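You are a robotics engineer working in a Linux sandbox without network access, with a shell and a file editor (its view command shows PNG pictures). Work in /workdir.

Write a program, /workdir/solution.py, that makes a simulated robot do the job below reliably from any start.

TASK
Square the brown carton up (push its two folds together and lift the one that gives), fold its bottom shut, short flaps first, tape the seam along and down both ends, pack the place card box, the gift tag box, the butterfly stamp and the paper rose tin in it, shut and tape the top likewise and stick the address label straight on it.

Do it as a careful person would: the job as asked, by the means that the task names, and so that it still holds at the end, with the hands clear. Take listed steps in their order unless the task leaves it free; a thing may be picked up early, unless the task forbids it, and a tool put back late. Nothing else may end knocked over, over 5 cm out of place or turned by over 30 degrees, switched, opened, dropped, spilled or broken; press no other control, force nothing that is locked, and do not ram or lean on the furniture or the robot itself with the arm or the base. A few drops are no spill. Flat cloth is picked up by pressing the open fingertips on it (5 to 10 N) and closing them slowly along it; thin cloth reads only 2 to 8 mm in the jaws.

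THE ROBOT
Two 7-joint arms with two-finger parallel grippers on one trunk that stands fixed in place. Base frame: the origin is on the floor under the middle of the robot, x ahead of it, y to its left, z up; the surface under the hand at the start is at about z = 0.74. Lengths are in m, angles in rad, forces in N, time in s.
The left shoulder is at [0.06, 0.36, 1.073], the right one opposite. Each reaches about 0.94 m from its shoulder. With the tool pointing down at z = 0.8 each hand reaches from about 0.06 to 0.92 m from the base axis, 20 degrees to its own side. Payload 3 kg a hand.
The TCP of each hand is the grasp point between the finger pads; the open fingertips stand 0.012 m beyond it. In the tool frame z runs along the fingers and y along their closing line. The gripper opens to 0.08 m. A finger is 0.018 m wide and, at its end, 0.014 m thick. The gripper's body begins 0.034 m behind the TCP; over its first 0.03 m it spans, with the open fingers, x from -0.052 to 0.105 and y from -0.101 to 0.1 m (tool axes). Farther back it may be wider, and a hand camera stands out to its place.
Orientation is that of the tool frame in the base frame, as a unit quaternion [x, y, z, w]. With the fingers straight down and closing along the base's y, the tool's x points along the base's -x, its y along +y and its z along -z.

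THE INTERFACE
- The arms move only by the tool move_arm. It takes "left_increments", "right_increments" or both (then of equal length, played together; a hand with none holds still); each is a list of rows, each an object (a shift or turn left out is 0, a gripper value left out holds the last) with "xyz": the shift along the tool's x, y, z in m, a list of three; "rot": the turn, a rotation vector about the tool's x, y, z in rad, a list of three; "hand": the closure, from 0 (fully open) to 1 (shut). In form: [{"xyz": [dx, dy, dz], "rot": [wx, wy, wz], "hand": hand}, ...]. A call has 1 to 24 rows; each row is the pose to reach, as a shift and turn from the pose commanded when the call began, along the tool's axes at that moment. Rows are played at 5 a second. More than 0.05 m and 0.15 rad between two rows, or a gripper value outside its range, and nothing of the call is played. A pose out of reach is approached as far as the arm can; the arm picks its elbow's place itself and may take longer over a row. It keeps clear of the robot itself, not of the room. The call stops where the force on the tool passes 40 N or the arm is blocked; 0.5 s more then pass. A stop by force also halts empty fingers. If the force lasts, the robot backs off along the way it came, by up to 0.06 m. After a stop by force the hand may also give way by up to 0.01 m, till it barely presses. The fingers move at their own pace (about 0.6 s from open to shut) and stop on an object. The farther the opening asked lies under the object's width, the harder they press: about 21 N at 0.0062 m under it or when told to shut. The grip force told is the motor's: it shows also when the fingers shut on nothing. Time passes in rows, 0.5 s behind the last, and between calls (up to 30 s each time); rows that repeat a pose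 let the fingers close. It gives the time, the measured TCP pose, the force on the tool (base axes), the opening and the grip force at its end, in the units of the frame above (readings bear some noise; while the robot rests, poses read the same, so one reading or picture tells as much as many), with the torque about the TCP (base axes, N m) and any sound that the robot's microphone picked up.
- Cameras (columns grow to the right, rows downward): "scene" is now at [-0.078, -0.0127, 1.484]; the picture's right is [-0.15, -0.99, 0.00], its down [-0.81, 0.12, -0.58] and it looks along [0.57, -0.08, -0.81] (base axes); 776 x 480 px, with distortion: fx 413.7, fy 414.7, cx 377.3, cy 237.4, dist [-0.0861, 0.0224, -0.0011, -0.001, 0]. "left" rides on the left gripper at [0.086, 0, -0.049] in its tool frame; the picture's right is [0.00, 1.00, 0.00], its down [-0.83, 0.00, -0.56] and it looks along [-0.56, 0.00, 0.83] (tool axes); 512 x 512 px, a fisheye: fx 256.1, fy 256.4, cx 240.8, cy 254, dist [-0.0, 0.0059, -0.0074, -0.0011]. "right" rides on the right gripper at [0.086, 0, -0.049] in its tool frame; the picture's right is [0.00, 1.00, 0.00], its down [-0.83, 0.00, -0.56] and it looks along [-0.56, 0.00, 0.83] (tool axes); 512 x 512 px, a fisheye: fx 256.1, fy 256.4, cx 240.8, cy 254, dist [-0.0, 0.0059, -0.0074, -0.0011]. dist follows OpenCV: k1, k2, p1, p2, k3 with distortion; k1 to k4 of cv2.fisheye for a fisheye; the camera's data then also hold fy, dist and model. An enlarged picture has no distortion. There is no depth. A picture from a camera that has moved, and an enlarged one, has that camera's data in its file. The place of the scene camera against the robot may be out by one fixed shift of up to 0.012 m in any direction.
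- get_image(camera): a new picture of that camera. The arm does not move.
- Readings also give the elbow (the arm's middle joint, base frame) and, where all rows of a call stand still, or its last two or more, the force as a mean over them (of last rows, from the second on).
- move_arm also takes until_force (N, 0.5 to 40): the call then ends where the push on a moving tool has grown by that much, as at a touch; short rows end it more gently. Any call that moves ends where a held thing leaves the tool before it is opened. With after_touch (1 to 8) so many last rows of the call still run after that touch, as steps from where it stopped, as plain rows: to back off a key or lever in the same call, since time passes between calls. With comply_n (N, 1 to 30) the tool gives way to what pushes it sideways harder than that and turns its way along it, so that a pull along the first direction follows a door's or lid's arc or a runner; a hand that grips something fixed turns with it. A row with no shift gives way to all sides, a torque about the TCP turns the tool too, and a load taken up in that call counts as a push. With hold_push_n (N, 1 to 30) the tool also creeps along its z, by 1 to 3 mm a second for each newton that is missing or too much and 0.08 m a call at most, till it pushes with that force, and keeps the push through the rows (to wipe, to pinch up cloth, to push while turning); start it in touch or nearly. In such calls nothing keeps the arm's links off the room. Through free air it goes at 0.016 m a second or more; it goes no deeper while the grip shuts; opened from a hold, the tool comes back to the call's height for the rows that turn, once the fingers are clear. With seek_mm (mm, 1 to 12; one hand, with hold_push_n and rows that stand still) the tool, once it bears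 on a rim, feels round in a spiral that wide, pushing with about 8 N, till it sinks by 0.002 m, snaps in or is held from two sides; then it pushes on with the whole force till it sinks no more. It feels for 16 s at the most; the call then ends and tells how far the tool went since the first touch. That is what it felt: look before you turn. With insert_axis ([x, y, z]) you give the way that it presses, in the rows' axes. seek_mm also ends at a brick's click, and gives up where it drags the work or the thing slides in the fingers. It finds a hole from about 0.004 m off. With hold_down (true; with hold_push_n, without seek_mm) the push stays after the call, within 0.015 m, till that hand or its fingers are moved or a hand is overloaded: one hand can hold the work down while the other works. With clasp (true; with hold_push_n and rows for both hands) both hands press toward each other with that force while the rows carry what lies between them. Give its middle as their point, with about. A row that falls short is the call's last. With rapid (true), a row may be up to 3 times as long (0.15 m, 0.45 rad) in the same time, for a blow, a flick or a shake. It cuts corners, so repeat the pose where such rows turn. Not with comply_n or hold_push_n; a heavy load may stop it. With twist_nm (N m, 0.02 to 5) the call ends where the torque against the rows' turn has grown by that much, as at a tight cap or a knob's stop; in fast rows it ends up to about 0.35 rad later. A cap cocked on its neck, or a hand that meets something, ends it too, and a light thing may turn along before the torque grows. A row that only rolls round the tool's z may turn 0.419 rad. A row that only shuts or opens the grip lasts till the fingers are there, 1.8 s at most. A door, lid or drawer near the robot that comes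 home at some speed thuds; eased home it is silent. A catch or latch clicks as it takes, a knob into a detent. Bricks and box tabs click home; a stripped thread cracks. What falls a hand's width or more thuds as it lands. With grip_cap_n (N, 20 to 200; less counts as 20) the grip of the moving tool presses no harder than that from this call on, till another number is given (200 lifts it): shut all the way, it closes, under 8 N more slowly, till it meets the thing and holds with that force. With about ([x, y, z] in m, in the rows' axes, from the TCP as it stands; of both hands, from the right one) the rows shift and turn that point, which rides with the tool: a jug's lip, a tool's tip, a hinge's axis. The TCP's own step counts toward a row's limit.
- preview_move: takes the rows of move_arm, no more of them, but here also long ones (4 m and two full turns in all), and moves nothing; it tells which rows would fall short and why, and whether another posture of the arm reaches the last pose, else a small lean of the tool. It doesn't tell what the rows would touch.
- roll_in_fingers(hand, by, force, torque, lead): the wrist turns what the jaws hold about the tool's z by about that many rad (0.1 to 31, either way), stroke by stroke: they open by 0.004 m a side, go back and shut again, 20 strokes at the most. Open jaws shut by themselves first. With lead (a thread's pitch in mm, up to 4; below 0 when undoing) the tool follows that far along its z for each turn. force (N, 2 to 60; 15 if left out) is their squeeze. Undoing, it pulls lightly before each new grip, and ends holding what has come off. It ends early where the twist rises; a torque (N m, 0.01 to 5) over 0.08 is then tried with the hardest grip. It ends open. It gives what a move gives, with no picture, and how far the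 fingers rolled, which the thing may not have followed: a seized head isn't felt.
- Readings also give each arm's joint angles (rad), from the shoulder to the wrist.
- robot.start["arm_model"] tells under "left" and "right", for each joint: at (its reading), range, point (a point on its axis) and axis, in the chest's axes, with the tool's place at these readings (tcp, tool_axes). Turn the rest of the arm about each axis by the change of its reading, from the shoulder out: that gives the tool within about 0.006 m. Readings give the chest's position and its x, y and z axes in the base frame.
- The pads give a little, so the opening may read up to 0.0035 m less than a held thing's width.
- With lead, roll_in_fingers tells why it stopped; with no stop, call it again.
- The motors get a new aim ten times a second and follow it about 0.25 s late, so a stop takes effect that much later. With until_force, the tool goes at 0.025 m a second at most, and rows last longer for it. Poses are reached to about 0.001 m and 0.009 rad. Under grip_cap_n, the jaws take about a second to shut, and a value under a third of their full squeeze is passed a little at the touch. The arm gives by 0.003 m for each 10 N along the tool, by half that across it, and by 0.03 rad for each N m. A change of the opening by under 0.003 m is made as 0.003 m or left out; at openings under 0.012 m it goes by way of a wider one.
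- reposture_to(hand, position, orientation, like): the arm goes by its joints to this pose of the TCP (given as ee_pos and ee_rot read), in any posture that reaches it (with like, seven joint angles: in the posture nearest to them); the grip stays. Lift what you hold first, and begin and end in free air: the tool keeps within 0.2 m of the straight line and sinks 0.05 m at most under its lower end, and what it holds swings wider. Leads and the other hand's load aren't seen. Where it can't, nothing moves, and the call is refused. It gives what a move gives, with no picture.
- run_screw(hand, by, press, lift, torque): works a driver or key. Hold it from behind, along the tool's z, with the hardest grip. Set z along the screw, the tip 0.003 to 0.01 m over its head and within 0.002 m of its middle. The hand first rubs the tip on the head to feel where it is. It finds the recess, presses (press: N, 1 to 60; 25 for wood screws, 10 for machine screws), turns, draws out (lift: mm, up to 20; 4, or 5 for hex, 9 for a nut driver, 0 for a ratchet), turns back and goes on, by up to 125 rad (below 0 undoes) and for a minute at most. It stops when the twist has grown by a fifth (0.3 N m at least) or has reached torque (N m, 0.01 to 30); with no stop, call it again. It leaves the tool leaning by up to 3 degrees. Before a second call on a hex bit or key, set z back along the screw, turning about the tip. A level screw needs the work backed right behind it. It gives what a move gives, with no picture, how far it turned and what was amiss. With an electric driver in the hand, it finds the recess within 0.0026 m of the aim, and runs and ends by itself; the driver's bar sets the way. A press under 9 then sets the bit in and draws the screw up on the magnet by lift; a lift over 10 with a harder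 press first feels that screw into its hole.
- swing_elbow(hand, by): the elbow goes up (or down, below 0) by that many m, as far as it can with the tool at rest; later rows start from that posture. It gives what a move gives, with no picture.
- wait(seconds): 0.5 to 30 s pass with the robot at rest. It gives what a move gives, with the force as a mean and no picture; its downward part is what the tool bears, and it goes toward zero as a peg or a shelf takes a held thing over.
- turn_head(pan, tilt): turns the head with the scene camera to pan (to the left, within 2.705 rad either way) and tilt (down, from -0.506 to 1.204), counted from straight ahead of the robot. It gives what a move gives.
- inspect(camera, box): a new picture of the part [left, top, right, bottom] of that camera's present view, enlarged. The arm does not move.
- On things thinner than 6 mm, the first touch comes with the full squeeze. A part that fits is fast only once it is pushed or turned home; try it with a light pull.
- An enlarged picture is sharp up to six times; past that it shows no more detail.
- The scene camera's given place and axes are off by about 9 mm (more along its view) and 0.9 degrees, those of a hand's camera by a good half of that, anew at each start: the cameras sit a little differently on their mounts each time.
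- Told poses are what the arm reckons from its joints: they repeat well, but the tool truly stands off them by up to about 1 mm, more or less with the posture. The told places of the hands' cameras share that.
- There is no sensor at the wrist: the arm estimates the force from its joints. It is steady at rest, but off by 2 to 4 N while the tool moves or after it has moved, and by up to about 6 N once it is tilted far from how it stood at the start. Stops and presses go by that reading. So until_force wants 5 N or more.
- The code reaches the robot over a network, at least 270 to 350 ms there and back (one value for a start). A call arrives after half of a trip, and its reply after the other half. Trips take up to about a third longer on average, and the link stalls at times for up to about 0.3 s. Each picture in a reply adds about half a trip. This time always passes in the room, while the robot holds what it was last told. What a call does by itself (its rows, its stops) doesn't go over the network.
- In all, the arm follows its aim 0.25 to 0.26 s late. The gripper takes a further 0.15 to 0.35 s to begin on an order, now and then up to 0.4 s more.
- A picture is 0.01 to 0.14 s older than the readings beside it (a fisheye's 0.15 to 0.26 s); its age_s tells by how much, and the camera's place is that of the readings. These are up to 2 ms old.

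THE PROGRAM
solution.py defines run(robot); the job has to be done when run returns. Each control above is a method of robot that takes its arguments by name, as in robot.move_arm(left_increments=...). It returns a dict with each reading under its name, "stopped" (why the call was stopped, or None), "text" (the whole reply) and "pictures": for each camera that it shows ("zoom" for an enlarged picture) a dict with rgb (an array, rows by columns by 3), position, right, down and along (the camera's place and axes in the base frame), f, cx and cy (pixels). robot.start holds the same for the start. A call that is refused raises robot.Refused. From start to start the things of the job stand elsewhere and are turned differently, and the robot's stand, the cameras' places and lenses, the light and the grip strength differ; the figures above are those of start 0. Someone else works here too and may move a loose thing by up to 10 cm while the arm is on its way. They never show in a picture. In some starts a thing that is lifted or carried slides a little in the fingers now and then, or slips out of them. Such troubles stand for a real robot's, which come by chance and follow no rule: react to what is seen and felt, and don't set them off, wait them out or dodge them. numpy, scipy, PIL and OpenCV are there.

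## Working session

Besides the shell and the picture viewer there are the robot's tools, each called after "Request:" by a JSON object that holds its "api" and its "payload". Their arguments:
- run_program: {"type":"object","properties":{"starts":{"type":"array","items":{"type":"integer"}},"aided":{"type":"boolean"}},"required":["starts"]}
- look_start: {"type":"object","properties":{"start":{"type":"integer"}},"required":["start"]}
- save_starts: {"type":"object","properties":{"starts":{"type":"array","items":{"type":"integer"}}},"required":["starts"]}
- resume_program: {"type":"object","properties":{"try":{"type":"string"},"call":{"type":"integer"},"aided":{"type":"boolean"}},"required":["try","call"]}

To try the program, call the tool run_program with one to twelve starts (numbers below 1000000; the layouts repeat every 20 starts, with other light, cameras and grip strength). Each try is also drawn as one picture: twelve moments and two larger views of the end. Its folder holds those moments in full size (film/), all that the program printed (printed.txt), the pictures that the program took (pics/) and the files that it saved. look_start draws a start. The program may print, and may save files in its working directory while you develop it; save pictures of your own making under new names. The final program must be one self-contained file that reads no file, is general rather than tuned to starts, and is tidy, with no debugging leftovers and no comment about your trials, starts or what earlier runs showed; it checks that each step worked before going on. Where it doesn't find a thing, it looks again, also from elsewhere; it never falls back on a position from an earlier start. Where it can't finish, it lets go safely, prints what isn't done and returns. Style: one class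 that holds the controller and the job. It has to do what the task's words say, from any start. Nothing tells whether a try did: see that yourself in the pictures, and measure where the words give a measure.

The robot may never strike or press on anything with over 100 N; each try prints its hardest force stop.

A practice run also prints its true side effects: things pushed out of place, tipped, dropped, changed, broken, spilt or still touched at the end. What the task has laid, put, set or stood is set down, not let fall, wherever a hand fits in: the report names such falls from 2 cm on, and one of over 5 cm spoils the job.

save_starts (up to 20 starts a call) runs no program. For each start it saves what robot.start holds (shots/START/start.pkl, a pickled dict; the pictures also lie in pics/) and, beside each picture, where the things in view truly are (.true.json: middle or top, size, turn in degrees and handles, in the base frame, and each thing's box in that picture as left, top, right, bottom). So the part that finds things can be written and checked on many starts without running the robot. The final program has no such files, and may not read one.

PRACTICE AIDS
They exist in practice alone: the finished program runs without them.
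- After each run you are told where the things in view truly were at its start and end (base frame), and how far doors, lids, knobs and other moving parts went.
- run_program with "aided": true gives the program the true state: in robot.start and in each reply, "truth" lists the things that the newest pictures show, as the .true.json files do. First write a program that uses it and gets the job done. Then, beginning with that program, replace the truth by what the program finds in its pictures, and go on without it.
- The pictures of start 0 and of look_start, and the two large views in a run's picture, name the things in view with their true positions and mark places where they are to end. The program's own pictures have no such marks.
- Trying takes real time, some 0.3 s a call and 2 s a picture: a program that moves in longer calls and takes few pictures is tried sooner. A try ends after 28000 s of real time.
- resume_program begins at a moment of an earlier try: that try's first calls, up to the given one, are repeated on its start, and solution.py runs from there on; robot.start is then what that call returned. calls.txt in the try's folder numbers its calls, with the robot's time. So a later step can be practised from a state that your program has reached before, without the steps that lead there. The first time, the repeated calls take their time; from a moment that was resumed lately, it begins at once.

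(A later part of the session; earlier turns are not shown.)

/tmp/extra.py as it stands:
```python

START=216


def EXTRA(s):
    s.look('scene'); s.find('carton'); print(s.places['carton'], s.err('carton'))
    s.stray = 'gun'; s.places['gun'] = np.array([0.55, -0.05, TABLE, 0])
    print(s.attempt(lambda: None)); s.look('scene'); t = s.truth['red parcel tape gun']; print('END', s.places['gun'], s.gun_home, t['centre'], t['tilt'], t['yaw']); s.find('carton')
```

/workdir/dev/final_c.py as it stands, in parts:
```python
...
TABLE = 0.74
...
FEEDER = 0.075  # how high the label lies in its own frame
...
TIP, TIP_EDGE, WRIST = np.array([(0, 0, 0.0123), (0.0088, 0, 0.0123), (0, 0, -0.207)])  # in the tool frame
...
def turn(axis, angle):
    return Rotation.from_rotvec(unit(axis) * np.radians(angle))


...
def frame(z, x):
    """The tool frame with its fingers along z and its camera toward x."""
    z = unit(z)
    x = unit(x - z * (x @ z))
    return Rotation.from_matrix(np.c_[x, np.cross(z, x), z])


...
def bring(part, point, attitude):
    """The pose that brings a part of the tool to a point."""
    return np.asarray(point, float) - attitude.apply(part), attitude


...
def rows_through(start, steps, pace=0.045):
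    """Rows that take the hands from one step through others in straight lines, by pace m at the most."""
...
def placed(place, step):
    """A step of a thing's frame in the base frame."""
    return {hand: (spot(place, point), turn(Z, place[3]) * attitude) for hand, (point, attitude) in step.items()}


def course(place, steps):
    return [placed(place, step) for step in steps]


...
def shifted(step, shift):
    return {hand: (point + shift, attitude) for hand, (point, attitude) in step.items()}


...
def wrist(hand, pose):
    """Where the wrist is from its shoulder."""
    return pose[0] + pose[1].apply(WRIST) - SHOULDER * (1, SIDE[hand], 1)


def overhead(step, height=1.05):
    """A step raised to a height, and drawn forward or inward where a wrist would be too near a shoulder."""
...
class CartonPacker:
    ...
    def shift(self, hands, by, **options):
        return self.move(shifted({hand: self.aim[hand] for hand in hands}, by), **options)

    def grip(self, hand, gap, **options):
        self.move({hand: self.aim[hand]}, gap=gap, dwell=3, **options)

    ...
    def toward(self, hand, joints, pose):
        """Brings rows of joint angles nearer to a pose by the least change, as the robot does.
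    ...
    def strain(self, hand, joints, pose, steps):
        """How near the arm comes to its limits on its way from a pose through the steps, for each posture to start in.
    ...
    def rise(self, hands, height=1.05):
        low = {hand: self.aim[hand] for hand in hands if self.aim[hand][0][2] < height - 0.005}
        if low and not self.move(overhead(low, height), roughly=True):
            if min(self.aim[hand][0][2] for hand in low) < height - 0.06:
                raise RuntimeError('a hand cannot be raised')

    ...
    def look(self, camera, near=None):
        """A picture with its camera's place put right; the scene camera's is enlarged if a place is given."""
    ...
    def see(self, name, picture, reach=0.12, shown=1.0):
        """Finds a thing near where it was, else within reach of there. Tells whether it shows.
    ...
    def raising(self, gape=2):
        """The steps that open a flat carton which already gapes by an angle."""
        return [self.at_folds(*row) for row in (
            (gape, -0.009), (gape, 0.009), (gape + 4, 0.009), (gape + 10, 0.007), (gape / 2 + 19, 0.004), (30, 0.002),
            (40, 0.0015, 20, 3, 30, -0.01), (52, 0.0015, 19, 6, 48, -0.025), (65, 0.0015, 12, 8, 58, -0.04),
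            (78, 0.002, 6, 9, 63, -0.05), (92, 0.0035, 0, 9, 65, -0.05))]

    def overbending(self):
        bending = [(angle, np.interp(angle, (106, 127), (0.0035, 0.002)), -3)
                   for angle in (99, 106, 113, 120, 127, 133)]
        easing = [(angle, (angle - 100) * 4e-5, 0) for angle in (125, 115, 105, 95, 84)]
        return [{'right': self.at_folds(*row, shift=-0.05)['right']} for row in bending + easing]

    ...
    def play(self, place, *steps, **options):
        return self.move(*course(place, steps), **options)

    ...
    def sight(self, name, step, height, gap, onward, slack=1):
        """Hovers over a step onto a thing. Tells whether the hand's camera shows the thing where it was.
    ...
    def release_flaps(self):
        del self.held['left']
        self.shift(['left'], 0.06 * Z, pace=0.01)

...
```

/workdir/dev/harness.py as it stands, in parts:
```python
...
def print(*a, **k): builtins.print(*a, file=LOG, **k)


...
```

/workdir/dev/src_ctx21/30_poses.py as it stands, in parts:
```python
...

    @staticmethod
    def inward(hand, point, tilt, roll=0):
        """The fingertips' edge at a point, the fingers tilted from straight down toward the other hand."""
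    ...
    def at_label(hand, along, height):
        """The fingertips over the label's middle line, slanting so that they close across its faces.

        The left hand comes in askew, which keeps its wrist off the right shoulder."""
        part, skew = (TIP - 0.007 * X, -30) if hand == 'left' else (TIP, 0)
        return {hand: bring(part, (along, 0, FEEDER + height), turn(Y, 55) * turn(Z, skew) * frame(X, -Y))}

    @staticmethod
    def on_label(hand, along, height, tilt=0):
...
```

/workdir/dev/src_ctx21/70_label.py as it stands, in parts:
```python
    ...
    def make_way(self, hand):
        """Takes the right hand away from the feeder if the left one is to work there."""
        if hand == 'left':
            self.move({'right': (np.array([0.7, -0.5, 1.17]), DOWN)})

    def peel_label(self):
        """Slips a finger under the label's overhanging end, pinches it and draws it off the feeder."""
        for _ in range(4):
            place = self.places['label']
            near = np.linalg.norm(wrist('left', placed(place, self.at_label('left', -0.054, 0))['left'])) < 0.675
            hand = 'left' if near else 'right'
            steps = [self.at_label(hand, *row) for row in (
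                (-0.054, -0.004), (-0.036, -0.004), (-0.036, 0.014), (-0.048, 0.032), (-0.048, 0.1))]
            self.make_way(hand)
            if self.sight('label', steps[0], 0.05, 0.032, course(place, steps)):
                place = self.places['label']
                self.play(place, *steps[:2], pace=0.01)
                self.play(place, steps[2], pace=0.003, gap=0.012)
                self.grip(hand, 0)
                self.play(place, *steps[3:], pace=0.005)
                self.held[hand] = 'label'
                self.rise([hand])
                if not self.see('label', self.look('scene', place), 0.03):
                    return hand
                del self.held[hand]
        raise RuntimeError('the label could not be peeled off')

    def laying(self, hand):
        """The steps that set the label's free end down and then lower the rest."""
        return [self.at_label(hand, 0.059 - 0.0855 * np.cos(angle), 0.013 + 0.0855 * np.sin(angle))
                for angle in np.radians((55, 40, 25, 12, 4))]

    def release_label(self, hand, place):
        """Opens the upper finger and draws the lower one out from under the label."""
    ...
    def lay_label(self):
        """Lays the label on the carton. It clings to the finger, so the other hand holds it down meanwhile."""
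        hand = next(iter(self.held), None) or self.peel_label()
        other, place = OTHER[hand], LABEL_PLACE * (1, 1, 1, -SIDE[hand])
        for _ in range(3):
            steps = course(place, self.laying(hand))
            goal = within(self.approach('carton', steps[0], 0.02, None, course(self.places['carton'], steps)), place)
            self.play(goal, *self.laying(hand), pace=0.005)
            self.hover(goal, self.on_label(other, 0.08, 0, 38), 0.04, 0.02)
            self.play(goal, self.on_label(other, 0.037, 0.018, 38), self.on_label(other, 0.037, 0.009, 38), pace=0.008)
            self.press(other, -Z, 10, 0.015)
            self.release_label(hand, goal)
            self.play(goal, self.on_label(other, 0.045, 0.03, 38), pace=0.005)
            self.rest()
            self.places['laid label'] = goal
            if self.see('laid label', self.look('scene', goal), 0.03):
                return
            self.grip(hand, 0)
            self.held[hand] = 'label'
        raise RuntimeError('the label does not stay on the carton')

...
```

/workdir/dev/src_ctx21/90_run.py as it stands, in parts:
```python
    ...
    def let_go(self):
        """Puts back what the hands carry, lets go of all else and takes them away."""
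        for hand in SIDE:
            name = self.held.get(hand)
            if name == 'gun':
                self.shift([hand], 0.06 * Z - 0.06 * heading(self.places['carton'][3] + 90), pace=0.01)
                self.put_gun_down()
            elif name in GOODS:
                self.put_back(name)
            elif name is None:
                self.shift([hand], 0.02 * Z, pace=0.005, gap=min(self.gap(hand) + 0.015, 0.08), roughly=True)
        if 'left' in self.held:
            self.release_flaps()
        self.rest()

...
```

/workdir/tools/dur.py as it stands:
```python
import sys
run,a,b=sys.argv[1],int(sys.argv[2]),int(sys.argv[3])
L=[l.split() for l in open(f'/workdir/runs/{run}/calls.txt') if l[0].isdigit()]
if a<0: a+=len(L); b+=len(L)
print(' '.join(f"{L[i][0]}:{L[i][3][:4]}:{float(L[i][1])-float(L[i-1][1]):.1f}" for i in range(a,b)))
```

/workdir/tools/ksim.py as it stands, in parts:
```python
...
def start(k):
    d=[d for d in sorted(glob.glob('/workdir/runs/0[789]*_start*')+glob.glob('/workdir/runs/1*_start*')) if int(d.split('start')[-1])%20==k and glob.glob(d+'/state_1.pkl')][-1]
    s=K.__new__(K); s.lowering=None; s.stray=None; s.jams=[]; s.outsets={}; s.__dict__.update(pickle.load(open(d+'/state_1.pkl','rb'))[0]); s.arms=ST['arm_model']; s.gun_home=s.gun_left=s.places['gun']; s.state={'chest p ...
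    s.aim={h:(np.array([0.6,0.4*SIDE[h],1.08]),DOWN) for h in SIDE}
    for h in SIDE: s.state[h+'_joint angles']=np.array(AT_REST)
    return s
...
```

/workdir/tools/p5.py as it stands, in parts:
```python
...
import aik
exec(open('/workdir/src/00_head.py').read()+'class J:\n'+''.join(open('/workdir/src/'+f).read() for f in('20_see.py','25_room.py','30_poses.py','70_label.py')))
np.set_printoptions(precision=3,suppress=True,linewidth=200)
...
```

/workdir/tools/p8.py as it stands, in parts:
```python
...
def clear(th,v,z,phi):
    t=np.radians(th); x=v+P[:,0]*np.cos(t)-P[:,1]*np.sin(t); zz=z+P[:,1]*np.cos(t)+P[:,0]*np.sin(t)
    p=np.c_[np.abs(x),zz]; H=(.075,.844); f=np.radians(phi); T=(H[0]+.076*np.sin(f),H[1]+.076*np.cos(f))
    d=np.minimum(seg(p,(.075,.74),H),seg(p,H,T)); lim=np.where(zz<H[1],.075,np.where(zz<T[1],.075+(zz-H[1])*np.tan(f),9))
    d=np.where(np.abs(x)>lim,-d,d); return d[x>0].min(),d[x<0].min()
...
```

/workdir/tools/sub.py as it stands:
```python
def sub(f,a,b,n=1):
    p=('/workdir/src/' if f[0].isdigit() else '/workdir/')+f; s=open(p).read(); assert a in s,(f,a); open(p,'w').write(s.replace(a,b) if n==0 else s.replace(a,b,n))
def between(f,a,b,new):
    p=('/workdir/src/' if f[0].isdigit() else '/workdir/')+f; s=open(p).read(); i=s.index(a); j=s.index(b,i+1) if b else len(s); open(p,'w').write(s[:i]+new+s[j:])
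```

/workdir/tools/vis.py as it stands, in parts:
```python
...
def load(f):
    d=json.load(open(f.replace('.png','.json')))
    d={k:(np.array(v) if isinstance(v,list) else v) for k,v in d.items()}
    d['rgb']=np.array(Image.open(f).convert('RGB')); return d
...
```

```bash
cd /workdir; python3 - <<'E'
exec(open('/workdir/tools/sub.py').read())
between('30_poses.py','''        """The fingertips over the label's middle line''','''    @staticmethod
    def on_label''','''        """The fingertips over the label's middle line, slanting so that they close across its faces.

        The hand comes in askew, which keeps its wrist off the right shoulder."""
        attitude = turn(Y, 55) * turn(Z, -30) * frame(X, -Y)
        return {hand: bring(TIP - 0.007 * X, (along, 0, FEEDER + height), attitude)}

''')
between('70_label.py','''    def peel_label''','''    def laying''','''    def peel_label(self):
        """Slips a finger under the label's overhanging end, pinches it and draws it off the feeder."""
        place = self.places['label']
        near = np.linalg.norm(wrist('left', placed(place, self.at_label('left', -0.054, 0))['left'])) < 0.65
        hand = 'left' if near else 'right'
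        steps = [self.at_label(hand, *row) for row in (
            (-0.054, -0.004), (-0.036, -0.004), (-0.036, 0.014), (-0.048, 0.032), (-0.048, 0.1))]
        self.make_way(hand)
        if self.sight('label', steps[0], 0.05, 0.032, course(place, steps)):
            place = self.places['label']
            self.play(place, *steps[:2], pace=0.01)
            self.held[hand] = 'label'
            self.play(place, steps[2], pace=0.003, gap=0.012)
            self.grip(hand, 0)
            self.play(place, *steps[3:], pace=0.005)
            self.rise([hand])

    def take_label(self):
        """Peels the label until it is gone from the feeder, and tells which hand has it."""
        for _ in range(4):
            if not self.held:
                self.peel_label()
            if self.held and not self.see('label', self.look('scene', self.places['label']), 0.03):
                return next(iter(self.held))
            self.held.clear()
        raise RuntimeError('the label could not be peeled off')

''')
sub('70_label.py',"hand = next(iter(self.held), None) or self.peel_label()","hand = self.take_label()")
sub('90_run.py',"""            elif name is None:
                self.shift([hand], 0.02 * Z, pace=0.005, gap=min(self.gap(hand) + 0.015, 0.08), roughly=True)
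""","""            elif name != 'flaps':
                gap = 0 if name == 'label' else min(self.gap(hand) + 0.015, 0.08)
                self.shift([hand], 0.02 * Z, pace=0.005, gap=gap, roughly=True)
""")
sub('90_run.py',"""        if 'left' in self.held:
            self.release_flaps()""","""        if self.held.get('left') == 'flaps':
            self.release_flaps()""")
E
sed -n 120,132p src/30_poses.py; grep -n "held\[" src/*.py; python3 tools/dur.py 127_start280 1 135; ls runs/127_start280/pics/*.png | head -40 | xargs -n1 basename | tr '\n' ' '
```

```text
        return {hand: bring(TIP + np.sign(tilt) * (TIP_EDGE - TIP), point, turn(Z, yaw) * DOWN * turn(Y, -tilt))}

    @staticmethod
    def at_label(hand, along, height):
        """The fingertips over the label's middle line, slanting so that they close across its faces.

        The hand comes in askew, which keeps its wrist off the right shoulder."""
        attitude = turn(Y, 55) * turn(Z, -30) * frame(X, -Y)
        return {hand: bring(TIP - 0.007 * X, (along, 0, FEEDER + height), attitude)}

    @staticmethod
    def on_label(hand, along, height, tilt=0):
        """The fingertips on the label's middle line, the hand leaning out over its free end."""
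src/10_move.py:91:                del self.held[hand]
src/50_tape.py:116:                self.held['right'], self.gun_left = 'gun', self.places['gun']
src/50_tape.py:129:        del self.held['right']
src/50_tape.py:177:                self.held['right'], self.gun_left, self.lowering = 'gun', goal, lowering
src/50_tape.py:208:        self.held['left'], self.shapes = 'flaps', standing(mid, 90)
src/50_tape.py:213:        del self.held['left']
src/60_pack.py:39:                self.held['left'] = name
src/70_label.py:19:            self.held[hand] = 'label'
src/70_label.py:42:        del self.held[hand]
src/70_label.py:65:            self.held[hand] = 'label'
2:move:2.2 3:repo:4.1 4:repo:4.1 5:move:1.0 6:get_:0.2 7:get_:2.9 8:get_:0.5 9:move:2.9 10:get_:0.3 11:get_:0.5 12:get_:1.2 13:get_:0.6 14:move:3.7 15:get_:0.3 16:move:3.4 17:move:2.4 18:get_:0.3 19:get_:0.7 20:repo:7.8 21:move:2.8 22:get_:0.3 23:move:1.4 24:move:2.4 25:get_:0.3 26:move:2.3 27:move:5.2 28:move:2.0 29:move:1.0 30:move:3.1 31:repo:6.0 32:repo:3.6 33:move:2.2 34:insp:0.3 35:move:1.9 36:move:1.4 37:move:3.4 38:move:1.5 39:move:3.8 40:repo:6.2 41:repo:4.6 42:move:1.2 43:insp:0.3 44:repo:5.8 45:repo:6.5 46:move:3.2 47:insp:0.3 48:move:1.7 49:move:1.5 50:move:1.7 51:move:1.7 52:move:2.8 53:move:1.4 54:move:1.8 55:move:1.8 56:move:3.2 57:repo:3.0 58:repo:6.4 59:move:1.0 60:repo:6.0 61:move:1.9 62:move:5.6 63:move:5.6 64:move:5.0 65:move:2.0 66:move:3.0 67:repo:6.3 68:move:1.0 69:insp:0.3 70:repo:7.7 71:repo:4.3 72:move:2.4 73:insp:0.3 74:move:1.9 75:move:1.3 76:move:4.0 77:move:1.4 78:move:3.8 79:repo:6.3 80:repo:4.6 81:move:1.0 82:insp:0.3 83:repo:6.7 84:repo:6.4 85:move:2.4 86:insp:0.3 87:move:1.7 88:move:1.6 89:move:1.7 90:move:1.8 91:move:2.0 92:move:1.8 93:move:1.8 94:move:2.0 95:move:1.8 96:move:1.8 97:move:2.0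 98:move:1.8 99:move:1.8 100:move:2.0 101:move:1.9 102:move:1.8 103:move:2.0 104:move:1.8 105:move:1.8 106:move:2.0 107:move:1.8 108:move:1.8 109:move:2.0 110:move:1.8 111:move:1.8 112:move:2.0 113:move:1.8 114:move:1.8 115:move:2.0 116:move:1.8 117:move:1.8 118:move:2.0 119:move:2.0 120:move:1.7 121:move:2.0 122:move:2.0 123:move:1.9 124:move:2.0 125:move:2.0 126:move:1.8 127:move:2.0 128:move:1.8 129:move:1.8 130:move:2.0 131:move:1.8 132:move:1.8 133:move:2.0 134:move:1.8 135:move:1.7
000_left.png 000_right.png 000_scene.png 008_scene.png 009_left.png 010_right.png 013_left.png 014_left.png 015_right.png 016_right.png 019_right.png 023_scene.png 024_scene.png 028_right.png 032_right.png 045_zoom.png 058_zoom.png 064_zoom.png 093_zoom.png 098_zoom.png 109_zoom.png 114_zoom.png 209_zoom.png 214_zoom.png 230_zoom.png 233_zoom.png 243_zoom.png 253_zoom.png 255_right.png 260_zoom.png 264_zoom.png 266_right.png 269_right.png 278_right.png 281_right.png 320_right.png 324_zoom.png 326_zoom.png 340_zoom.png 343_zoom.png 
```

```bash
cd /workdir; cat > solution.py <<'E'
def run(robot):
    s = robot.start
    print(s['stopped'], {k: v for k, v in s.items() if k.startswith(('left_', 'right_')) and 'torque' not in k})
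    print(s['text'][-500:])
    robot.get_image(camera='scene')
E
```

```text
(no output)
```

Request:
{"api": "resume_program", "payload": {"try": "runs/127_start280", "call": 52}}

```text
start 280: the program ran to its end; ended at 123 s after 1 calls; force stops 0; side effects: carton right is still touched; carton back is still touched; carton left is still touched; picture: runs/130_start280/film.png
truly, at the start (base frame, m): brown carton middle [0.365, 0.015, 0.742], turned -88.0 degrees; place card box middle [0.489, 0.374, 0.762], turned -8.0 degrees; brown carton inside top [0.32, 0.013, 0.818], turned -88.0 degrees; gift tag box middle [0.582, 0.364, 0.76], turned -8.0 degrees; butterfly stamp middle [0.471, 0.243, 0.759], turned -3.0 degrees; paper rose tin middle [0.564, 0.23, 0.762], turned -8.0 degrees; address label middle [0.439, -0.511, 0.815], turned -108.0 degrees; carton leaflet middle [0.714, -0.14, 0.873], turned -89.0 degrees; brown carton back top flap middle [0.458, -0.133, 0.751], turned to 0.0 degrees (shut 90.0, open 0.0); brown carton front top flap middle [0.453, 0.017, 0.742], turned to 0.0 degrees (shut 90.0, open 0.0); order board middle [0.527, 0.306, 0.743], turned -8.0 degrees; brown carton back wall middle [0.369, -0.135, 0.751], turned to 178.0 degrees (shut 90.0, open 0.0); brown carton left top flap middle [0.448, 0.052, 0.748], turned to 0.0 degrees (shut 90.0, open 0.0); red parcel tape gun middle [0.403, -0.317, 0.769], turned 3.0 degrees; brown carton left wall middle [0.363, 0.05, 0.748], turned to 2.0 degrees (shut 90.0, open 0.0); brown carton back bottom flap middle [0.28, -0.138, 0.751], turned to 0.0 degrees (shut 90.0, open 0.0)
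truly, at the end (base frame, m): brown carton middle [0.425, 0.015, 0.744], turned -89.0 degrees; place card box middle [0.489, 0.374, 0.762], turned -8.0 degrees; brown carton inside top [0.38, 0.015, 0.821], turned -89.0 degrees; gift tag box middle [0.582, 0.364, 0.76], turned -8.0 degrees; butterfly stamp middle [0.471, 0.243, 0.759], turned -3.0 degrees; paper rose tin middle [0.564, 0.23, 0.762], turned -8.0 degrees; address label middle [0.439, -0.511, 0.815], turned -108.0 degrees; brown carton left wall middle [0.424, 0.059, 0.78], turned to 26.5 degrees (shut 90.0, open 0.0); brown carton left bottom flap middle [0.339, 0.057, 0.78], turned to 0.0 degrees (shut 90.0, open 0.0); brown carton right bottom flap middle [0.345, -0.165, 0.781], turned to -0.0 degrees (shut 90.0, open 0.0); brown carton back wall middle [0.428, -0.118, 0.817], turned to 153.6 degrees (shut 90.0, open 0.0); brown carton left top flap middle [0.509, 0.061, 0.78], turned to 0.0 degrees (shut 90.0, open 0.0); brown carton front bottom flap middle [0.336, 0.012, 0.744], turned to 0.0 degrees (shut 90.0, open 0.0); brown carton back bottom flap middle [0.339, -0.12, 0.817], turned to 0.0 degrees (shut 90.0, open 0.0); brown carton back top flap middle [0.517, -0.116, 0.817], turned to 0.0 degrees (shut 90.0, open 0.0); brown carton front top flap middle [0.514, 0.017, 0.744], turned to 0.1 degrees (shut 90.0, open 0.0)
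truly, parts that move: brown carton back top flap turns from 90 (shut) to 0 (open) degrees: 0 at the start, 0 to 0 on the way, 0 at the end; brown carton front top flap turns from 90 (shut) to 0 (open) degrees: 0 at the start, 0 to 0.1 on the way, 0.1 at the end; brown carton back wall turns from 90 (shut) to 0 (open) degrees: 178 at the start, 153.6 to 178 on the way, 153.6 at the end; brown carton left top flap turns from 90 (shut) to 0 (open) degrees: 0 at the start, 0 to 0 on the way, 0 at the end; brown carton left wall turns from 90 (shut) to 0 (open) degrees: 2 at the start, 2 to 26.5 on the way, 26.5 at the end; brown carton back bottom flap turns from 90 (shut) to 0 (open) degrees: 0 at the start, 0 to 0 on the way, 0 at the end; brown carton front bottom flap turns from 90 (shut) to 0 (open) degrees: 0 at the start, 0 to 0 on the way, 0 at the end; brown carton left bottom flap turns from 90 (shut) to 0 (open) degrees: 0 at the start, 0 to 0 on the way, 0 at the end
None {'left_ee_pos': [0.415, 0.1352, 0.7544], 'left_ee_rot': [0.715, -0.696, 0.047, 0.048], 'left_force': [1.5, 5.2, 0.1], 'left_finger_gap': 0.0479, 'left_gripper_force': 0.0, 'left_joint angles': [0.367, 0.419, 0.23, 2.62, 0.471, 0.044, 1.7], 'left_elbow': [0.242, 0.27, 1.3289], 'right_ee_pos': [0.4266, -0.2382, 0.8283], 'right_ee_rot': [0.697, 0.714, 0.046, -0.047], 'right_force': [-0.7, -6.4, 1.0], 'right_finger_gap': 0.0484, 'right_gripper_force': 0.0, 'right_joint angles': [-1.443, 1.351, 1.407, 2.649, -1.553, 1.178, -3.562], 'right_elbow': [0.18, -0.6579, 1.129]}
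046, -0.047]
right_force: [-0.7, -6.4, 1.0]
right_ft_torque: [-0.01, -0.26, 0.04]
right_finger_gap: 0.0484
right_gripper_force: 0.0
right_joint angles: [-1.443, 1.351, 1.407, 2.649, -1.553, 1.178, -3.562]
right_elbow: [0.18, -0.6579, 1.129]
left joints allow a turn about the tool's z of: [6.283, -0.873]
right joints allow a turn about the tool's z of: [5.585, 0.0]
chest position: [0.0, 0.0001, 1.0728]
chest axes: [[1.0, 0.0, 0.0], [0.0, 1.0, 0.0], [0.0, 0.0, 1.0]]
head pan, tilt: [-0.002, 0.949]
```

Request:
{"api": "resume_program", "payload": {"try": "runs/127_start280", "call": 53}}

```text
start 280: the program ran to its end; ended at 125 s after 1 calls; force stops 0; side effects: carton right is still touched; carton back is still touched; carton left is still touched; picture: runs/131_start280/film.png
truly, at the start (base frame, m): brown carton middle [0.365, 0.015, 0.742], turned -88.0 degrees; place card box middle [0.489, 0.374, 0.762], turned -8.0 degrees; brown carton inside top [0.32, 0.013, 0.818], turned -88.0 degrees; gift tag box middle [0.582, 0.364, 0.76], turned -8.0 degrees; butterfly stamp middle [0.471, 0.243, 0.759], turned -3.0 degrees; paper rose tin middle [0.564, 0.23, 0.762], turned -8.0 degrees; address label middle [0.439, -0.511, 0.815], turned -108.0 degrees; carton leaflet middle [0.714, -0.14, 0.873], turned -89.0 degrees; brown carton back top flap middle [0.458, -0.133, 0.751], turned to 0.0 degrees (shut 90.0, open 0.0); brown carton front top flap middle [0.453, 0.017, 0.742], turned to 0.0 degrees (shut 90.0, open 0.0); order board middle [0.527, 0.306, 0.743], turned -8.0 degrees; brown carton back wall middle [0.369, -0.135, 0.751], turned to 178.0 degrees (shut 90.0, open 0.0); brown carton left top flap middle [0.448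, 0.052, 0.748], turned to 0.0 degrees (shut 90.0, open 0.0); red parcel tape gun middle [0.403, -0.317, 0.769], turned 3.0 degrees; brown carton left wall middle [0.363, 0.05, 0.748], turned to 2.0 degrees (shut 90.0, open 0.0); brown carton back bottom flap middle [0.28, -0.138, 0.751], turned to 0.0 degrees (shut 90.0, open 0.0)
truly, at the end (base frame, m): brown carton middle [0.424, 0.005, 0.747], turned -89.0 degrees; place card box middle [0.489, 0.374, 0.762], turned -8.0 degrees; brown carton inside top [0.38, 0.0, 0.824], turned -89.0 degrees; gift tag box middle [0.582, 0.364, 0.76], turned -8.0 degrees; butterfly stamp middle [0.471, 0.243, 0.759], turned -3.0 degrees; paper rose tin middle [0.564, 0.23, 0.762], turned -8.0 degrees; address label middle [0.439, -0.511, 0.815], turned -108.0 degrees; brown carton left wall middle [0.423, 0.056, 0.801], turned to 39.7 degrees (shut 90.0, open 0.0); brown carton left bottom flap middle [0.338, 0.054, 0.801], turned to 0.0 degrees (shut 90.0, open 0.0); brown carton back wall middle [0.427, -0.115, 0.841], turned to 140.3 degrees (shut 90.0, open 0.0); brown carton right bottom flap middle [0.343, -0.168, 0.787], turned to -0.0 degrees (shut 90.0, open 0.0); brown carton left top flap middle [0.508, 0.058, 0.801], turned to 0.0 degrees (shut 90.0, open 0.0); brown carton back bottom flap middle [0.338, -0.117, 0.841], turned to 0.0 degrees (shut 90.0, open 0.0); brown carton front bottom flap middle [0.336, 0.003, 0.747], turned to 0.0 degrees (shut 90.0, open 0.0); brown carton back top flap middle [0.516, -0.113, 0.841], turned to 0.0 degrees (shut 90.0, open 0.0); red parcel tape gun middle [0.536, -0.339, 0.769], turned -9.0 degrees
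truly, parts that move: brown carton back top flap turns from 90 (shut) to 0 (open) degrees: 0 at the start, 0 to 0 on the way, 0 at the end; brown carton front top flap turns from 90 (shut) to 0 (open) degrees: 0 at the start, 0 to 0.1 on the way, 0.1 at the end; brown carton back wall turns from 90 (shut) to 0 (open) degrees: 178 at the start, 140.2 to 178 on the way, 140.3 at the end; brown carton left top flap turns from 90 (shut) to 0 (open) degrees: 0 at the start, 0 to 0 on the way, 0 at the end; brown carton left wall turns from 90 (shut) to 0 (open) degrees: 2 at the start, 2 to 39.8 on the way, 39.7 at the end; brown carton back bottom flap turns from 90 (shut) to 0 (open) degrees: 0 at the start, 0 to 0 on the way, 0 at the end; brown carton left bottom flap turns from 90 (shut) to 0 (open) degrees: 0 at the start, 0 to 0 on the way, 0 at the end; brown carton right bottom flap turns from 90 (shut) to 0 (open) degrees: -0 at the start, -0 to -0 on the way, -0 at the end
None {'left_ee_pos': [0.4152, 0.1284, 0.7621], 'left_ee_rot': [0.694, -0.674, 0.183, 0.176], 'left_force': [0.4, 5.3, -1.2], 'left_finger_gap': 0.0477, 'left_gripper_force': 0.1, 'left_joint angles': [-0.55, 0.742, 0.974, 2.66, 0.604, -0.175, 1.227], 'left_elbow': [0.307, 0.431, 1.2749], 'right_ee_pos': [0.4277, -0.2363, 0.8427], 'right_ee_rot': [0.693, 0.707, 0.101, -0.098], 'right_force': [-0.6, -4.6, 0.8], 'right_finger_gap': 0.0484, 'right_gripper_force': 0.0, 'right_joint angles': [-1.543, 1.456, 1.405, 2.669, -1.534, 1.141, -3.646], 'right_elbow': [0.15, -0.6729, 1.096]}
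6, 1.405, 2.669, -1.534, 1.141, -3.646]
right_elbow: [0.15, -0.6729, 1.096]
right hand out of reach, approached as far as the arm can: row 3 (row 3: joint 7 at its end (1 is at the shoulder); short by 0.005 m and 0.07 rad)
left joints allow a turn about the tool's z of: [6.283, -3.142]
right joints allow a turn about the tool's z of: [5.76, 0.0]
chest position: [-0.0002, -0.0001, 1.0728]
chest axes: [[1.0, 0.0, 0.0001], [0.0, 1.0, 0.0001], [-0.0001, -0.0001, 1.0]]
head pan, tilt: [-0.002, 0.949]
```

```bash
cd /workdir; cp dev/final_c.py solution.py; grep -n "def at_folds" -A42 src/30_poses.py | cut -c1-140; cat > /tmp/sq.py <<'E'
exec(open('/workdir/tools/off.py').read())
st=pickle.load(open('/workdir/shots/0/start.pkl','rb'))
s=CartonPacker.__new__(CartonPacker); s.state=st; s.arms=st['arm_model']; s.jams=[]; s.wall=-0.85
place=np.array([0.425,0,TABLE,1.0]); r=placed(place,s.raising()[5]); print(r['left'][0],r['right'][0])
E
python3 /tmp/sq.py; grep -h "fell short" runs/1[0-2]*/printed.txt | sort | uniq -c; grep -l "fell short" runs/1[0-2]*/printed.txt runs/09*/printed.txt
```

```text
14:    def at_folds(self, angle, squeeze, right_tilt=8, left_angle=0, left_tilt=8, shift=0):
15-        """The fingertips in the two folds, the right one raised by an angle round the crease between them."""
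16-        crease = np.array([0, shift - 0.11, 0.0037])
17-        return {'left': self.inward('left', crease + turn(X, left_angle).apply(Y) * (0.22 - squeeze), left_tilt),
18-                'right': self.inward('right', crease - turn(X, -angle).apply(Y) * (0.15 - squeeze), right_tilt)}
19-
20-    def raising(self, gape=2):
21-        """The steps that open a flat carton which already gapes by an angle."""
22-        return [self.at_folds(*row) for row in (
23-            (gape, -0.009), (gape, 0.009), (gape + 4, 0.009), (gape + 10, 0.007), (gape / 2 + 19, 0.004), (30, 0.002),
24-            (40, 0.0015, 20, 3, 30, -0.01), (52, 0.0015, 19, 6, 48, -0.025), (65, 0.0015, 12, 8, 58, -0.04),
25-            (78, 0.002, 6, 9, 63, -0.05), (92, 0.0035, 0, 9, 65, -0.05))]
26-
27-    def overbending(self):
28-        bending = [(angle, np.interp(angle, (106, 127), (0.0035, 0.002)), -3)
29-                   for angle in (99, 106, 113, 120, 127, 133)]
30-        easing = [(angle, (angle - 100) * 4e-5, 0) for angle in (125, 115, 105, 95, 84)]
31-        return [{'right': self.at_folds(*row, shift=-0.05)['right']} for row in bending + easing]
32-
33-    def squaring(self):
34-        """The steps that need room beside the flat carton."""
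35-        return self.raising() + [shifted(self.clasp(STAND_UP, 0, 0.02), y * Y) for y in (-0.055, -0.085)]
36-
37-    def clasp(self, hold, angle, gap, lift=0.0):
38-        """Both hands at the end walls of a carton that has rolled by an angle and is lifted off the table."""
39-        (x0, x1, z0, z1), (x, z), roll = hold
40-        spin = turn(Y, angle)
41-        height = lift - spin.apply([(a, 0, b) for a in (x0, x1) for b in (z0, z1)])[:, 2].min()
42-        point = spin.apply((x, 0, z)) + height * Z
43-        return {hand: self.inward(hand, point + side * (END + gap) * Y, 83, roll + angle)
44-                for hand, side in SIDE.items()}
45-
46-    @staticmethod
47-    def at_short_flaps(hinge, angle, radius, tilt, face=1):
48-        """The inner finger of each open hand on the outer (1) or inner (-1) face of a short flap."""
49-        step = {}
50-        for hand, side in SIDE.items():
51-            attitude = turn(X, -side * tilt) * DOWN
52-            along, normal = turn(X, side * angle).apply([Z, side * face * Y])
53-            rim = min((TIP - side * y * Y for y in (0.04, 0.054)), key=lambda part: attitude.apply(part) @ normal)
54-            middle = TIP - side * 0.047 * Y
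55-            lead = 0.003 + attitude.apply(middle - rim) @ normal
56-            step[hand] = bring(middle, (0, side * 0.11, hinge) + radius * along + lead * normal, attitude)
[0.423 0.118 0.755] [ 0.429 -0.249  0.829]
      1 Trouble: the left hand fell short of its pose.
runs/127_start280/printed.txt
runs/098_start219/printed.txt
```

```bash
cd /workdir; cat >> /tmp/sq.py <<'E'
def options(hand,place,wall,n=4):
    s.wall=wall
    steps=s.raising(2.5); onward=course(place,steps+s.overbending())
    goal=placed(place,shifted(steps[0],0.07*Z)); above=overhead(goal,1.05)
    st=[o for o in (goal,placed(place,steps[0]),*onward) if hand in o]; st=[{hand:above[hand]},*st,overhead(st[-1])]
    low,high=np.transpose(s.arms[hand]['range'])
    P=np.random.default_rng(0).uniform(low,high,(400,7))
    for _ in range(25): P,l=s.toward(hand,np.clip(P,low,high),above[hand])
    P=P[(l.min(1)>0)&(l[:,-1]>0.9)]
    S=s.strain(hand,P,above[hand],st); out=[]
    for _ in range(n):
        if S.min()==np.inf: break
        i=S.argmin(); q=P[i:i+1]; least=np.inf; k=0
        for row in rows_through({hand:above[hand]},st):
            q,l=s.toward(hand,s.toward(hand,q,row[hand])[0],row[hand]); least=np.minimum(least,l[0])
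        out.append((round(S[i],2),P[i].round(2),{int(j):round(float(v),2) for j,v in enumerate(least) if v<0.2})); S[np.abs(P-P[i]).max(1)<0.5]=np.inf
    return out
for pl in ((0.425,0.015),(0.425,0.05),(0.46,0.015),(0.5,0.015)):
  for wall in(-0.85,):
    print(pl,wall)
    for h in ('right','left'):
        for o in options(h,np.array([*pl,TABLE,1.0]),wall,3 if h=='right' else 1): print('  ',h,*o)
E
python3 /tmp/sq.py; grep -h "wall" runs/1[0-2]*_start{0,20,40,60,80,100,120,140,160,200,220,240,260}/log.txt 2>/dev/null | head -5
```

```text
[0.423 0.118 0.755] [ 0.429 -0.249  0.829]
(0.425, 0.015) -0.85
   right 1.81 [-1.53  1.44  2.04  2.54 -1.04  1.6  -3.65] {6: -0.03, 8: 0.14, 15: 0.16}
   right 1.82 [-0.41 -0.59  0.57  2.61  0.51  1.09  1.39] {14: -0.05}
   right 2.17 [ 1.64 -1.48 -1.1   2.53 -1.06  1.63 -3.63] {1: 0.08, 6: -0.03, 15: 0.1}
   left 0.75 [ 0.23 -0.4   0.26  2.55  0.28  0.93  1.9 ] {13: 0.18, 18: 0.14}
(0.425, 0.05) -0.85
   right 0.83 [-1.44  1.39  2.03  2.52 -1.03  1.55 -3.58] {6: 0.07, 8: 0.2}
   right 0.84 [ 1.69 -1.37 -1.11  2.52 -1.02  1.54 -3.59] {6: 0.06}
   right 2.18 [-0.83 -0.89  0.98  2.55  0.87  1.34  1.19] {14: -0.11}
   left 0.41 [ 0.5  -0.44 -0.08  2.6   0.12  0.93  1.95] {13: 0.13}
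(0.46, 0.015) -0.85
   right 1.58 [ 2.2   0.75 -2.14  2.48  0.8   1.26  1.15] {14: 0.03}
   right 1.95 [ 0.73 -0.45 -0.52  2.54 -0.1   0.96  1.85] {13: -0.07}
   right 2.24 [-2.4   0.45  2.61  2.54 -0.11  0.96  1.86] {9: 0.14, 13: -0.06}
   left 0.43 [ 0.21 -0.3   0.24  2.46  0.25  0.93  1.89] {13: 0.19}
(0.5, 0.015) -0.85
   right 1.11 [ 0.78 -0.32 -0.59  2.43 -0.05  0.96  1.79] {13: 0.01}
   right 1.47 [-2.33  0.32  2.52  2.43 -0.06  0.96  1.8 ] {9: 0.14, 13: 0.0, 14: 0.2}
   right 1.59 [ 2.05  0.66 -2.02  2.37  0.78  1.23  1.16] {14: -0.06}
   left 0.28 [ 0.29 -0.18  0.13  2.35  0.19  0.92  1.89] {13: 0.18}
== 1 find the things: call 19 t 34   wall -0.92
== 1 find the things: call 19 t 32   wall -0.92
== 1 find the things: call 19 t 31   wall -0.93
== 1 find the things: call 19 t 30   wall -0.92
== 1 find the things: call 19 t 32   wall -0.92
```

```bash
cd /workdir; cat tools/build.py; cat dev/harness.py; cat dev/x43.py | head -40
```

```text
"""build.py final | build.py FIRST LAST [-v names] [-r run] [-x extra.py]"""
import sys,glob,base64,pickle,zlib
src=''.join(open(f).read() for f in sorted(glob.glob('/workdir/src/*.py'))); a=sys.argv[1:]
if a[0]!='final':
    opt=lambda k: a[a.index(k)+1] if k in a else None
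    first,last=int(a[0]),int(a[1]); saved=None
    if opt('-r'):
        d=glob.glob('/workdir/runs/%s*'%opt('-r'))[0]; f=glob.glob(d+'/**/state_%s.pkl'%(opt('-s') or first),recursive=True)[0]; st=pickle.load(open(f,'rb'))
        import numpy as np
        st[0].setdefault('arms',pickle.load(open(d+'/joints.pkl','rb'))[1] if glob.glob(d+'/joints.pkl') else pickle.load(open('/workdir/shots/0/start.pkl','rb'))['arm_model'])
        if st[0].get('scene'): st[0]['scene']['rgb']=np.zeros((*st[0]['scene']['rgb'].shape[:2],0),np.uint8)
        saved=base64.b64encode(pickle.dumps(st)).decode(); print('resume',d.split('/')[-1],'call',st[1])
    src+='\nFIRST,LAST,VERBOSE,SAVED=%r\n'%((first,last,(opt('-v') or '').split(','),saved),)+open('/workdir/dev/harness.py').read()
    src+=open(opt('-x')).read() if opt('-x') else '\ndef EXTRA(s): pass\n'
open('/workdir/solution.py','w').write(src); compile(src,'solution.py','exec')


# ======================= practice harness =======================
import pickle, base64, traceback, sys
np.set_printoptions(precision=3, suppress=True, linewidth=200)
import builtins
LOG = open('log.txt', 'w', buffering=1)
def print(*a, **k): builtins.print(*a, file=LOG, **k)


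class Dev(CartonPacker):
    calls = 0
    elbow = 0
    last = None
    truth = {}
    rel = {}

    def prepare(self, hand, pose, steps, **k):
        self.leeways = []; n = Dev.calls; super().prepare(hand, pose, steps, **k)
        now = np.array([self.state[hand + '_joint angles']]); a = self.leeways[0]; fr = [f.name for f in traceback.extract_stack() if f.name not in ('hover', 'approach', 'prepare', 'grasp', 'grasp_gun')][-1]
        b = self.strain(hand, now, self.aim[hand], [{hand: pose}, *steps])[0] if Dev.calls > n else a
        if b > 1.0 or 'P' in VERBOSE and Dev.calls > n: print('  #%d STRAIN' % Dev.calls, fr, hand, '%.2f -> %.2f (best %.2f)' % (a, b, min(self.leeways[:2])), now[0].round(1))

    def strain(self, *a):
        r = super().strain(*a); self.leeways.append(r.min(initial=9)); return r

    def call(self, control, **k):
        Dev.calls += 1
        before = {h: (list(self.state[h + '_joint angles']), self.aim[h][0].copy(), self.aim[h][1].as_quat()) for h in SIDE}; t0 = self.state['time_s']
        r = super().call(control, **k)
        self.note(control, k, before, t0, r)
        for t in r.get('truth') or []:
            self.truth[t['name']] = t
        for h, n in self.held.items():
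            m = {'gun': 'red parcel tape gun', 'label': 'address label'}.get(n, n)
            if n != 'label' and any(t['name'] == m for t in r.get('truth') or []) and control != 'get_image' and control != 'inspect':
                t = self.truth[m]; p, R = self.pose(h)
                rel = np.r_[R.inv().apply(np.array(t['centre']) - p), R.inv().apply(np.array(t['handles'][0]) - p) if n == 'gun' else []] * 1e3
                old = Dev.rel.get(h)
                if old is None or old[0] != n or np.abs(rel - old[1]).max() > 2.5:
                    print('  #%d INHAND' % Dev.calls, n, np.round(rel), 'tilt', t['tilt'], 'gap %.4f' % self.gap(h), traceback.extract_stack()[-4].name); Dev.rel[h] = (n, rel)
        for h in SIDE:
            if h not in self.held: Dev.rel.pop(h, None)
        if 'right_elbow' in r and r['right_elbow'][1] < (self.wall or -0.72) + 0.04 and r['right_elbow'][1] < Dev.elbow - 0.005:
            Dev.elbow = r['right_elbow'][1]; print('  #%d ELBOW' % Dev.calls, np.round(r['right_elbow'], 3), [f.name + ':%d' % f.lineno for f in traceback.extract_stack()[-6:-2]])
        if control == 'preview_move' and 'every row' not in r['text']: print('  #%d PREVIEW' % Dev.calls, list(k), [f.name for f in traceback.extract_stack()[-6:-3]], r['text'][22:160].replace('\n', ' '))
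        if r.get('stopped') and 'set_down' not in [f.name for f in traceback.extract_stack()]: print('  #%d STOP' % Dev.calls, r['stopped'][:120], [f.name for f in traceback.extract_stack()[-5:-1]])
        if VERBOSE and control in ('move_arm', 'reposture_to'):
            fr = [f for f in traceback.extract_stack() if f.name not in ('call', 'move', 'play', 'shift', 'grip', 'rise', 'press', 'repose', 'hover', 'rest', 'roll', 'fold')][-1]
            if fr.name in VERBOSE and not (self.last == (fr.lineno, tuple(np.round(self.force('right') / 3))) and fr.name == 'stroke') and not any(f.name in ('rest', 'hover') for f in traceback.extract_stack()):
                print('  #%d %s:%d' % (Dev.calls, fr.name, fr.lineno), *[h[0] + str(np.round(self.force(h), 1)) + ' %.3f' % self.gap(h) for h in SIDE if h + '_increments' in k or k.get('hand') == h], self.folds() if 'F' in VERBOSE else '', self.gun() if 'G' in VERBOSE and self.held.get('right') == 'gun' else '', *([np.round(self.state[h + '_joint angles'], 1) for h in SIDE if h + '_increments' in k or k.get('hand') == h] if 'Q' in VERBOSE else []))
            self.last = (fr.lineno, tuple(np.round(self.force('right') / 3)))
        return r

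    jlog = []

    def note(self, control, k, before, t0, r):
        if control in ('move_arm', 'reposture_to', 'preview_move', 'swing_elbow'):
            Dev.jlog.append(dict(n=Dev.calls, control=control, k=k, before=before, dt=self.state['time_s'] - t0, stopped=r.get('stopped'), text=r.get('text', '')[:300] if control == 'preview_move' else '',
                                 after={h: (list(self.state[h + '_joint angles']), *[np.array(self.state[h + e]) for e in ('_ee_pos', '_ee_rot', '_elbow', '_force')]) for h in SIDE},
                                 stack=[f.name for f in traceback.extract_stack()[-10:-2]]))

    def repose(self, hand, pose, like):
        before = {h: (list(self.state[h + '_joint angles']), self.aim[h][0].copy(), self.aim[h][1].as_quat()) for h in SIDE}; t0 = self.state['time_s']
        Dev.calls += 1; rp = self.robot; me = self
        class Spy:
            Refused = rp.Refused
            def reposture_to(s, **k):
                try: return rp.reposture_to(**k)
                except rp.Refused as e: me.why = str(e); raise
        self.robot = Spy()
        try: ok = super().repose(hand, pose, like)
        finally: self.robot = rp
        self.note('reposture_to', dict(hand=hand, like=list(like), ok=ok), before, t0, {})
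        fr = [f.name for f in traceback.extract_stack()]
        if not ok: print('  #%d repose' % Dev.calls, hand, fr[-4:-2], np.round(like, 1), self.why[:110])
        return ok

    def folds(self):
        return ' '.join(sorted(''.join(w[0] for w in n.split()[2:]) + '%d' % t['now'] for n, t in self.truth.items() if n.startswith('brown carton') and 'now' in t and abs(t['now']) >= 1 and 'left wall' not in n and 'back wall' not in n))

    def gun(self):
        t = self.truth['red parcel tape gun']; p, R = self.pose('right'); h = np.array(t['handles'][0]); d = R.inv().apply(np.array(t['centre']) - h)
        beta = np.degrees(np.arctan2(d[2], d[0])); q = turn(Y, beta).apply(R.inv().apply(p - h))
        return 'gun beta %.1f side %.1f a %.1f b %.1f c %.1f' % (beta, d[1] * 1e3, q[0] * 1e3, q[1] * 1e3, -q[2] * 1e3)

    def true_place(self, n):
        if n == 'tipped gun':
            t = self.truth['red parcel tape gun']; h = np.array(t['handles'][0]); d = np.array(t['centre']) - h; th = np.arctan2(d[2], np.hypot(*d[:2])) + 0.178; yaw = np.degrees(np.arctan2(d[1], d[0]))
            return np.array([*(h + (0.1268 * np.cos(th) + 0.026 * np.sin(th)) * heading(yaw))[:2], 0.74, yaw])
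        m = {'flat carton': 'brown carton', 'carton': 'brown carton', 'gun': 'red parcel tape gun', 'upturned gun': 'red parcel tape gun', 'label': 'address label', 'laid label': 'address label', 'feeder': 'address label', 'board': 'order board', 'leaflet': 'carton leaflet'}.get(n, n)
        if m not in self.truth: return None
        t = self.truth[m]; c = np.array(t['centre']); y = t['yaw']
        if 'gun' in n: c = np.array(t['handles'][0])
        if n in ('flat carton', 'label', 'laid label', 'feeder', 'leaflet', 'carton') or 'box' in n: y += 90
        if n == 'leaflet': c = c - heading(y) * 0.0965
        if n == 'carton' and 'brown carton back wall' in self.truth:
            c = (c + self.truth['brown carton back wall']['centre']) / 2
        return np.r_[c, y]

    def err(self, n):
        t = self.true_place(n)
        if t is None: return ''
        e = self.places[n] - t
        return '%s %.1f %.1f %.1f' % (n[:6], e[0] * 1e3, e[1] * 1e3, 0 if 'tin' in n else wrap(e[3], 90 if 'stamp' in n or n == 'carton' else 180))

    def fit(self, *a, **k):
        r = super().fit(*a, **k); self.scores = getattr(self, 'scores', []) + [r[1]]; return r

    def see(self, name, picture, *a, **k):
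        old = self.places[name]; self.scores = []; ok = super().see(name, picture, *a, **k)
        if 'S' in VERBOSE or name == 'laid label' or (not ok and name != 'label'): print('  #%d see' % Dev.calls, name, ok, 'score %.2f' % max(self.scores), 'moved', np.round((self.places[name] - old)[[0, 1, 3]] * (1e3, 1e3, 1), 1), 'err', self.err(name))
        elif apart(self.places[name], old) > 0.025 and 'survey' not in [f.name for f in traceback.extract_stack()]: print('  #%d MOVED' % Dev.calls, name, np.round((self.places[name] - old)[[0, 1, 3]] * (1e3, 1e3, 1), 1), 'err', self.err(name), [f.name for f in traceback.extract_stack()[-5:-1]])
        return ok

    def taped(self, top):
        ok = super().taped(top); print('  #%d taped' % Dev.calls, ok, self.err('carton')); return ok

    def recover(self, trouble):
        print('TROUBLE at call', Dev.calls, 't %.0f' % self.state['time_s'], [f.name + ':%d' % f.lineno for f in traceback.extract_tb(trouble.__traceback__)[1:]])
        for h in SIDE: print('TROUBLE', h, self.pose(h)[0], self.force(h), np.round(self.state[h + '_joint angles'], 2))
        self.look('scene'); Dev.calls += 0
        return super().recover(trouble)

    def look(self, camera, near=None):
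        p = super().look(camera, near)
        if traceback.extract_stack()[-2].name in ('peel_label', 'fallen_gun', 'lay_label'):
            pickle.dump((p, dict(self.places), dict(self.truth), self.pose('right'), self.pose('left')), open('look_%s_%d.pkl' % (traceback.extract_stack()[-2].name, Dev.calls), 'wb'))
        return p

    def dump(self, tag):
        pickle.dump(({k: v for k, v in self.__dict__.items() if k not in ('robot', 'state', 'aim')}, Dev.calls, self.truth), open('state_%s.pkl' % tag, 'wb'))


def run(robot):
    if 'arm_model' not in robot.start: robot.start['arm_model'] = pickle.loads(base64.b64decode(SAVED))[0]['arms']
    s = Dev(robot)
    if SAVED:
        d, Dev.calls, Dev.truth = pickle.loads(base64.b64decode(SAVED)); s.wall = -0.8; s.__dict__.update(d)
    try:
        for k, (what, *actions) in list(enumerate(s.steps()))[FIRST:LAST]:
            if not all(s.attempt(a) for a in actions): raise RuntimeError('gave up: ' + what)
            if s.scene is not None: s.scene = {**s.scene, 'rgb': np.broadcast_to(np.uint8(0), s.scene['rgb'].shape)}
            s.dump(k + 1); Dev.elbow = 0
            print('== %d %s: call %d t %.0f' % (k + 1, what, Dev.calls, s.state['time_s']), s.places.get('carton', ''), s.folds() if 'carton' in s.places else '', s.err('carton') if 'carton' in s.places else 'wall %.2f' % s.wall)
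            if 'pack' in what: print('   ', *['%s %s' % (n[:5], np.round(np.r_[turn(Z, -s.places['carton'][3]).apply(s.truth[n]['centre'] - s.places['carton'][:3]) * 1e3, s.truth[n]['yaw'] or 0, s.truth[n].get('tilt', 0)])) for n in GOODS if n not in s.places])
        if LAST > 13:
            s.look('scene', s.places['carton']); t = s.truth['address label']; f = s.truth['brown carton front top flap']; w = s.truth['brown carton']['yaw']
            print('LABEL off', np.round(turn(Z, -w).apply(np.array(t['centre']) - f['centre']) * 1e3), 'yaw', wrap(t['yaw'] - w - 90, 180), t['foot_top_z'])
        EXTRA(s)
    except Exception:
        print('FAILED at call', Dev.calls, repr(sys.exc_info()[1]), [f.name + ':%d' % f.lineno for f in traceback.extract_tb(sys.exc_info()[2])[1:]])
        for h in SIDE: print(h, s.pose(h)[0], s.force(h), np.round(s.state[h + '_joint angles'], 2))
        s.look('scene')
    pickle.dump((Dev.jlog, robot.start.get('arm_model')), open('joints.pkl', 'wb'))
    import resource; print('PEAK MB', resource.getrusage(resource.RUSAGE_SELF).ru_maxrss // 1024, 'cpu', round(resource.getrusage(resource.RUSAGE_SELF).ru_utime))
_play = Dev.play
def play(self, place, *steps, **k):
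    r = _play(self, place, *steps, **k)
    f = sys._getframe(1)
    if f.f_code.co_name == 'open_folds' and len(steps) == 2 and 'left' in steps[0]:
        print('  gape %.1f q %.1f' % (f.f_locals['gape'], self.squeeze(place) - f.f_locals['free']))
    return r
Dev.play = play
_shift = Dev.shift
def shift(self, hands, by, **k):
    r = _shift(self, hands, by, **k)
    f = sys._getframe(1)
    if f.f_code.co_name == 'square_up' and k.get('pace') == 0.002:
        print('  SEAT moved %.1f' % ((self.pose('right')[0] - f.f_locals['before']) @ f.f_locals['down_the_wall'] * 1e3))
        Dev.seats = getattr(Dev, 'seats', 0) + 1
        if Dev.seats == 1:
            mode = int(abs(self.places['gun'][0]) * 1e5) % 3; print('mode', mode)
            if mode == 0: raise RuntimeError('injected')
            if mode == 1:
                self.play(f.f_locals['place'], *self.raising()[8:], pace=0.01); raise RuntimeError('injected late')
            if mode == 2:
                o = self.overbending; Dev.ob = 0
                def ob(s):
                    Dev.ob += 1
                    return [shifted(x, 0.006 * Z - 0.004 * Y) if Dev.ob == 1 and k == 0 else shifted(x, -0.006 * Z - 0.008 * Y) if Dev.ob == 1 else x for k, x in enumerate(CartonPacker.overbending(s))]
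                Dev.overbending = ob
    return r
Dev.shift = shift
FORCE_FAIL = 1
def EXTRA(s): pass
```

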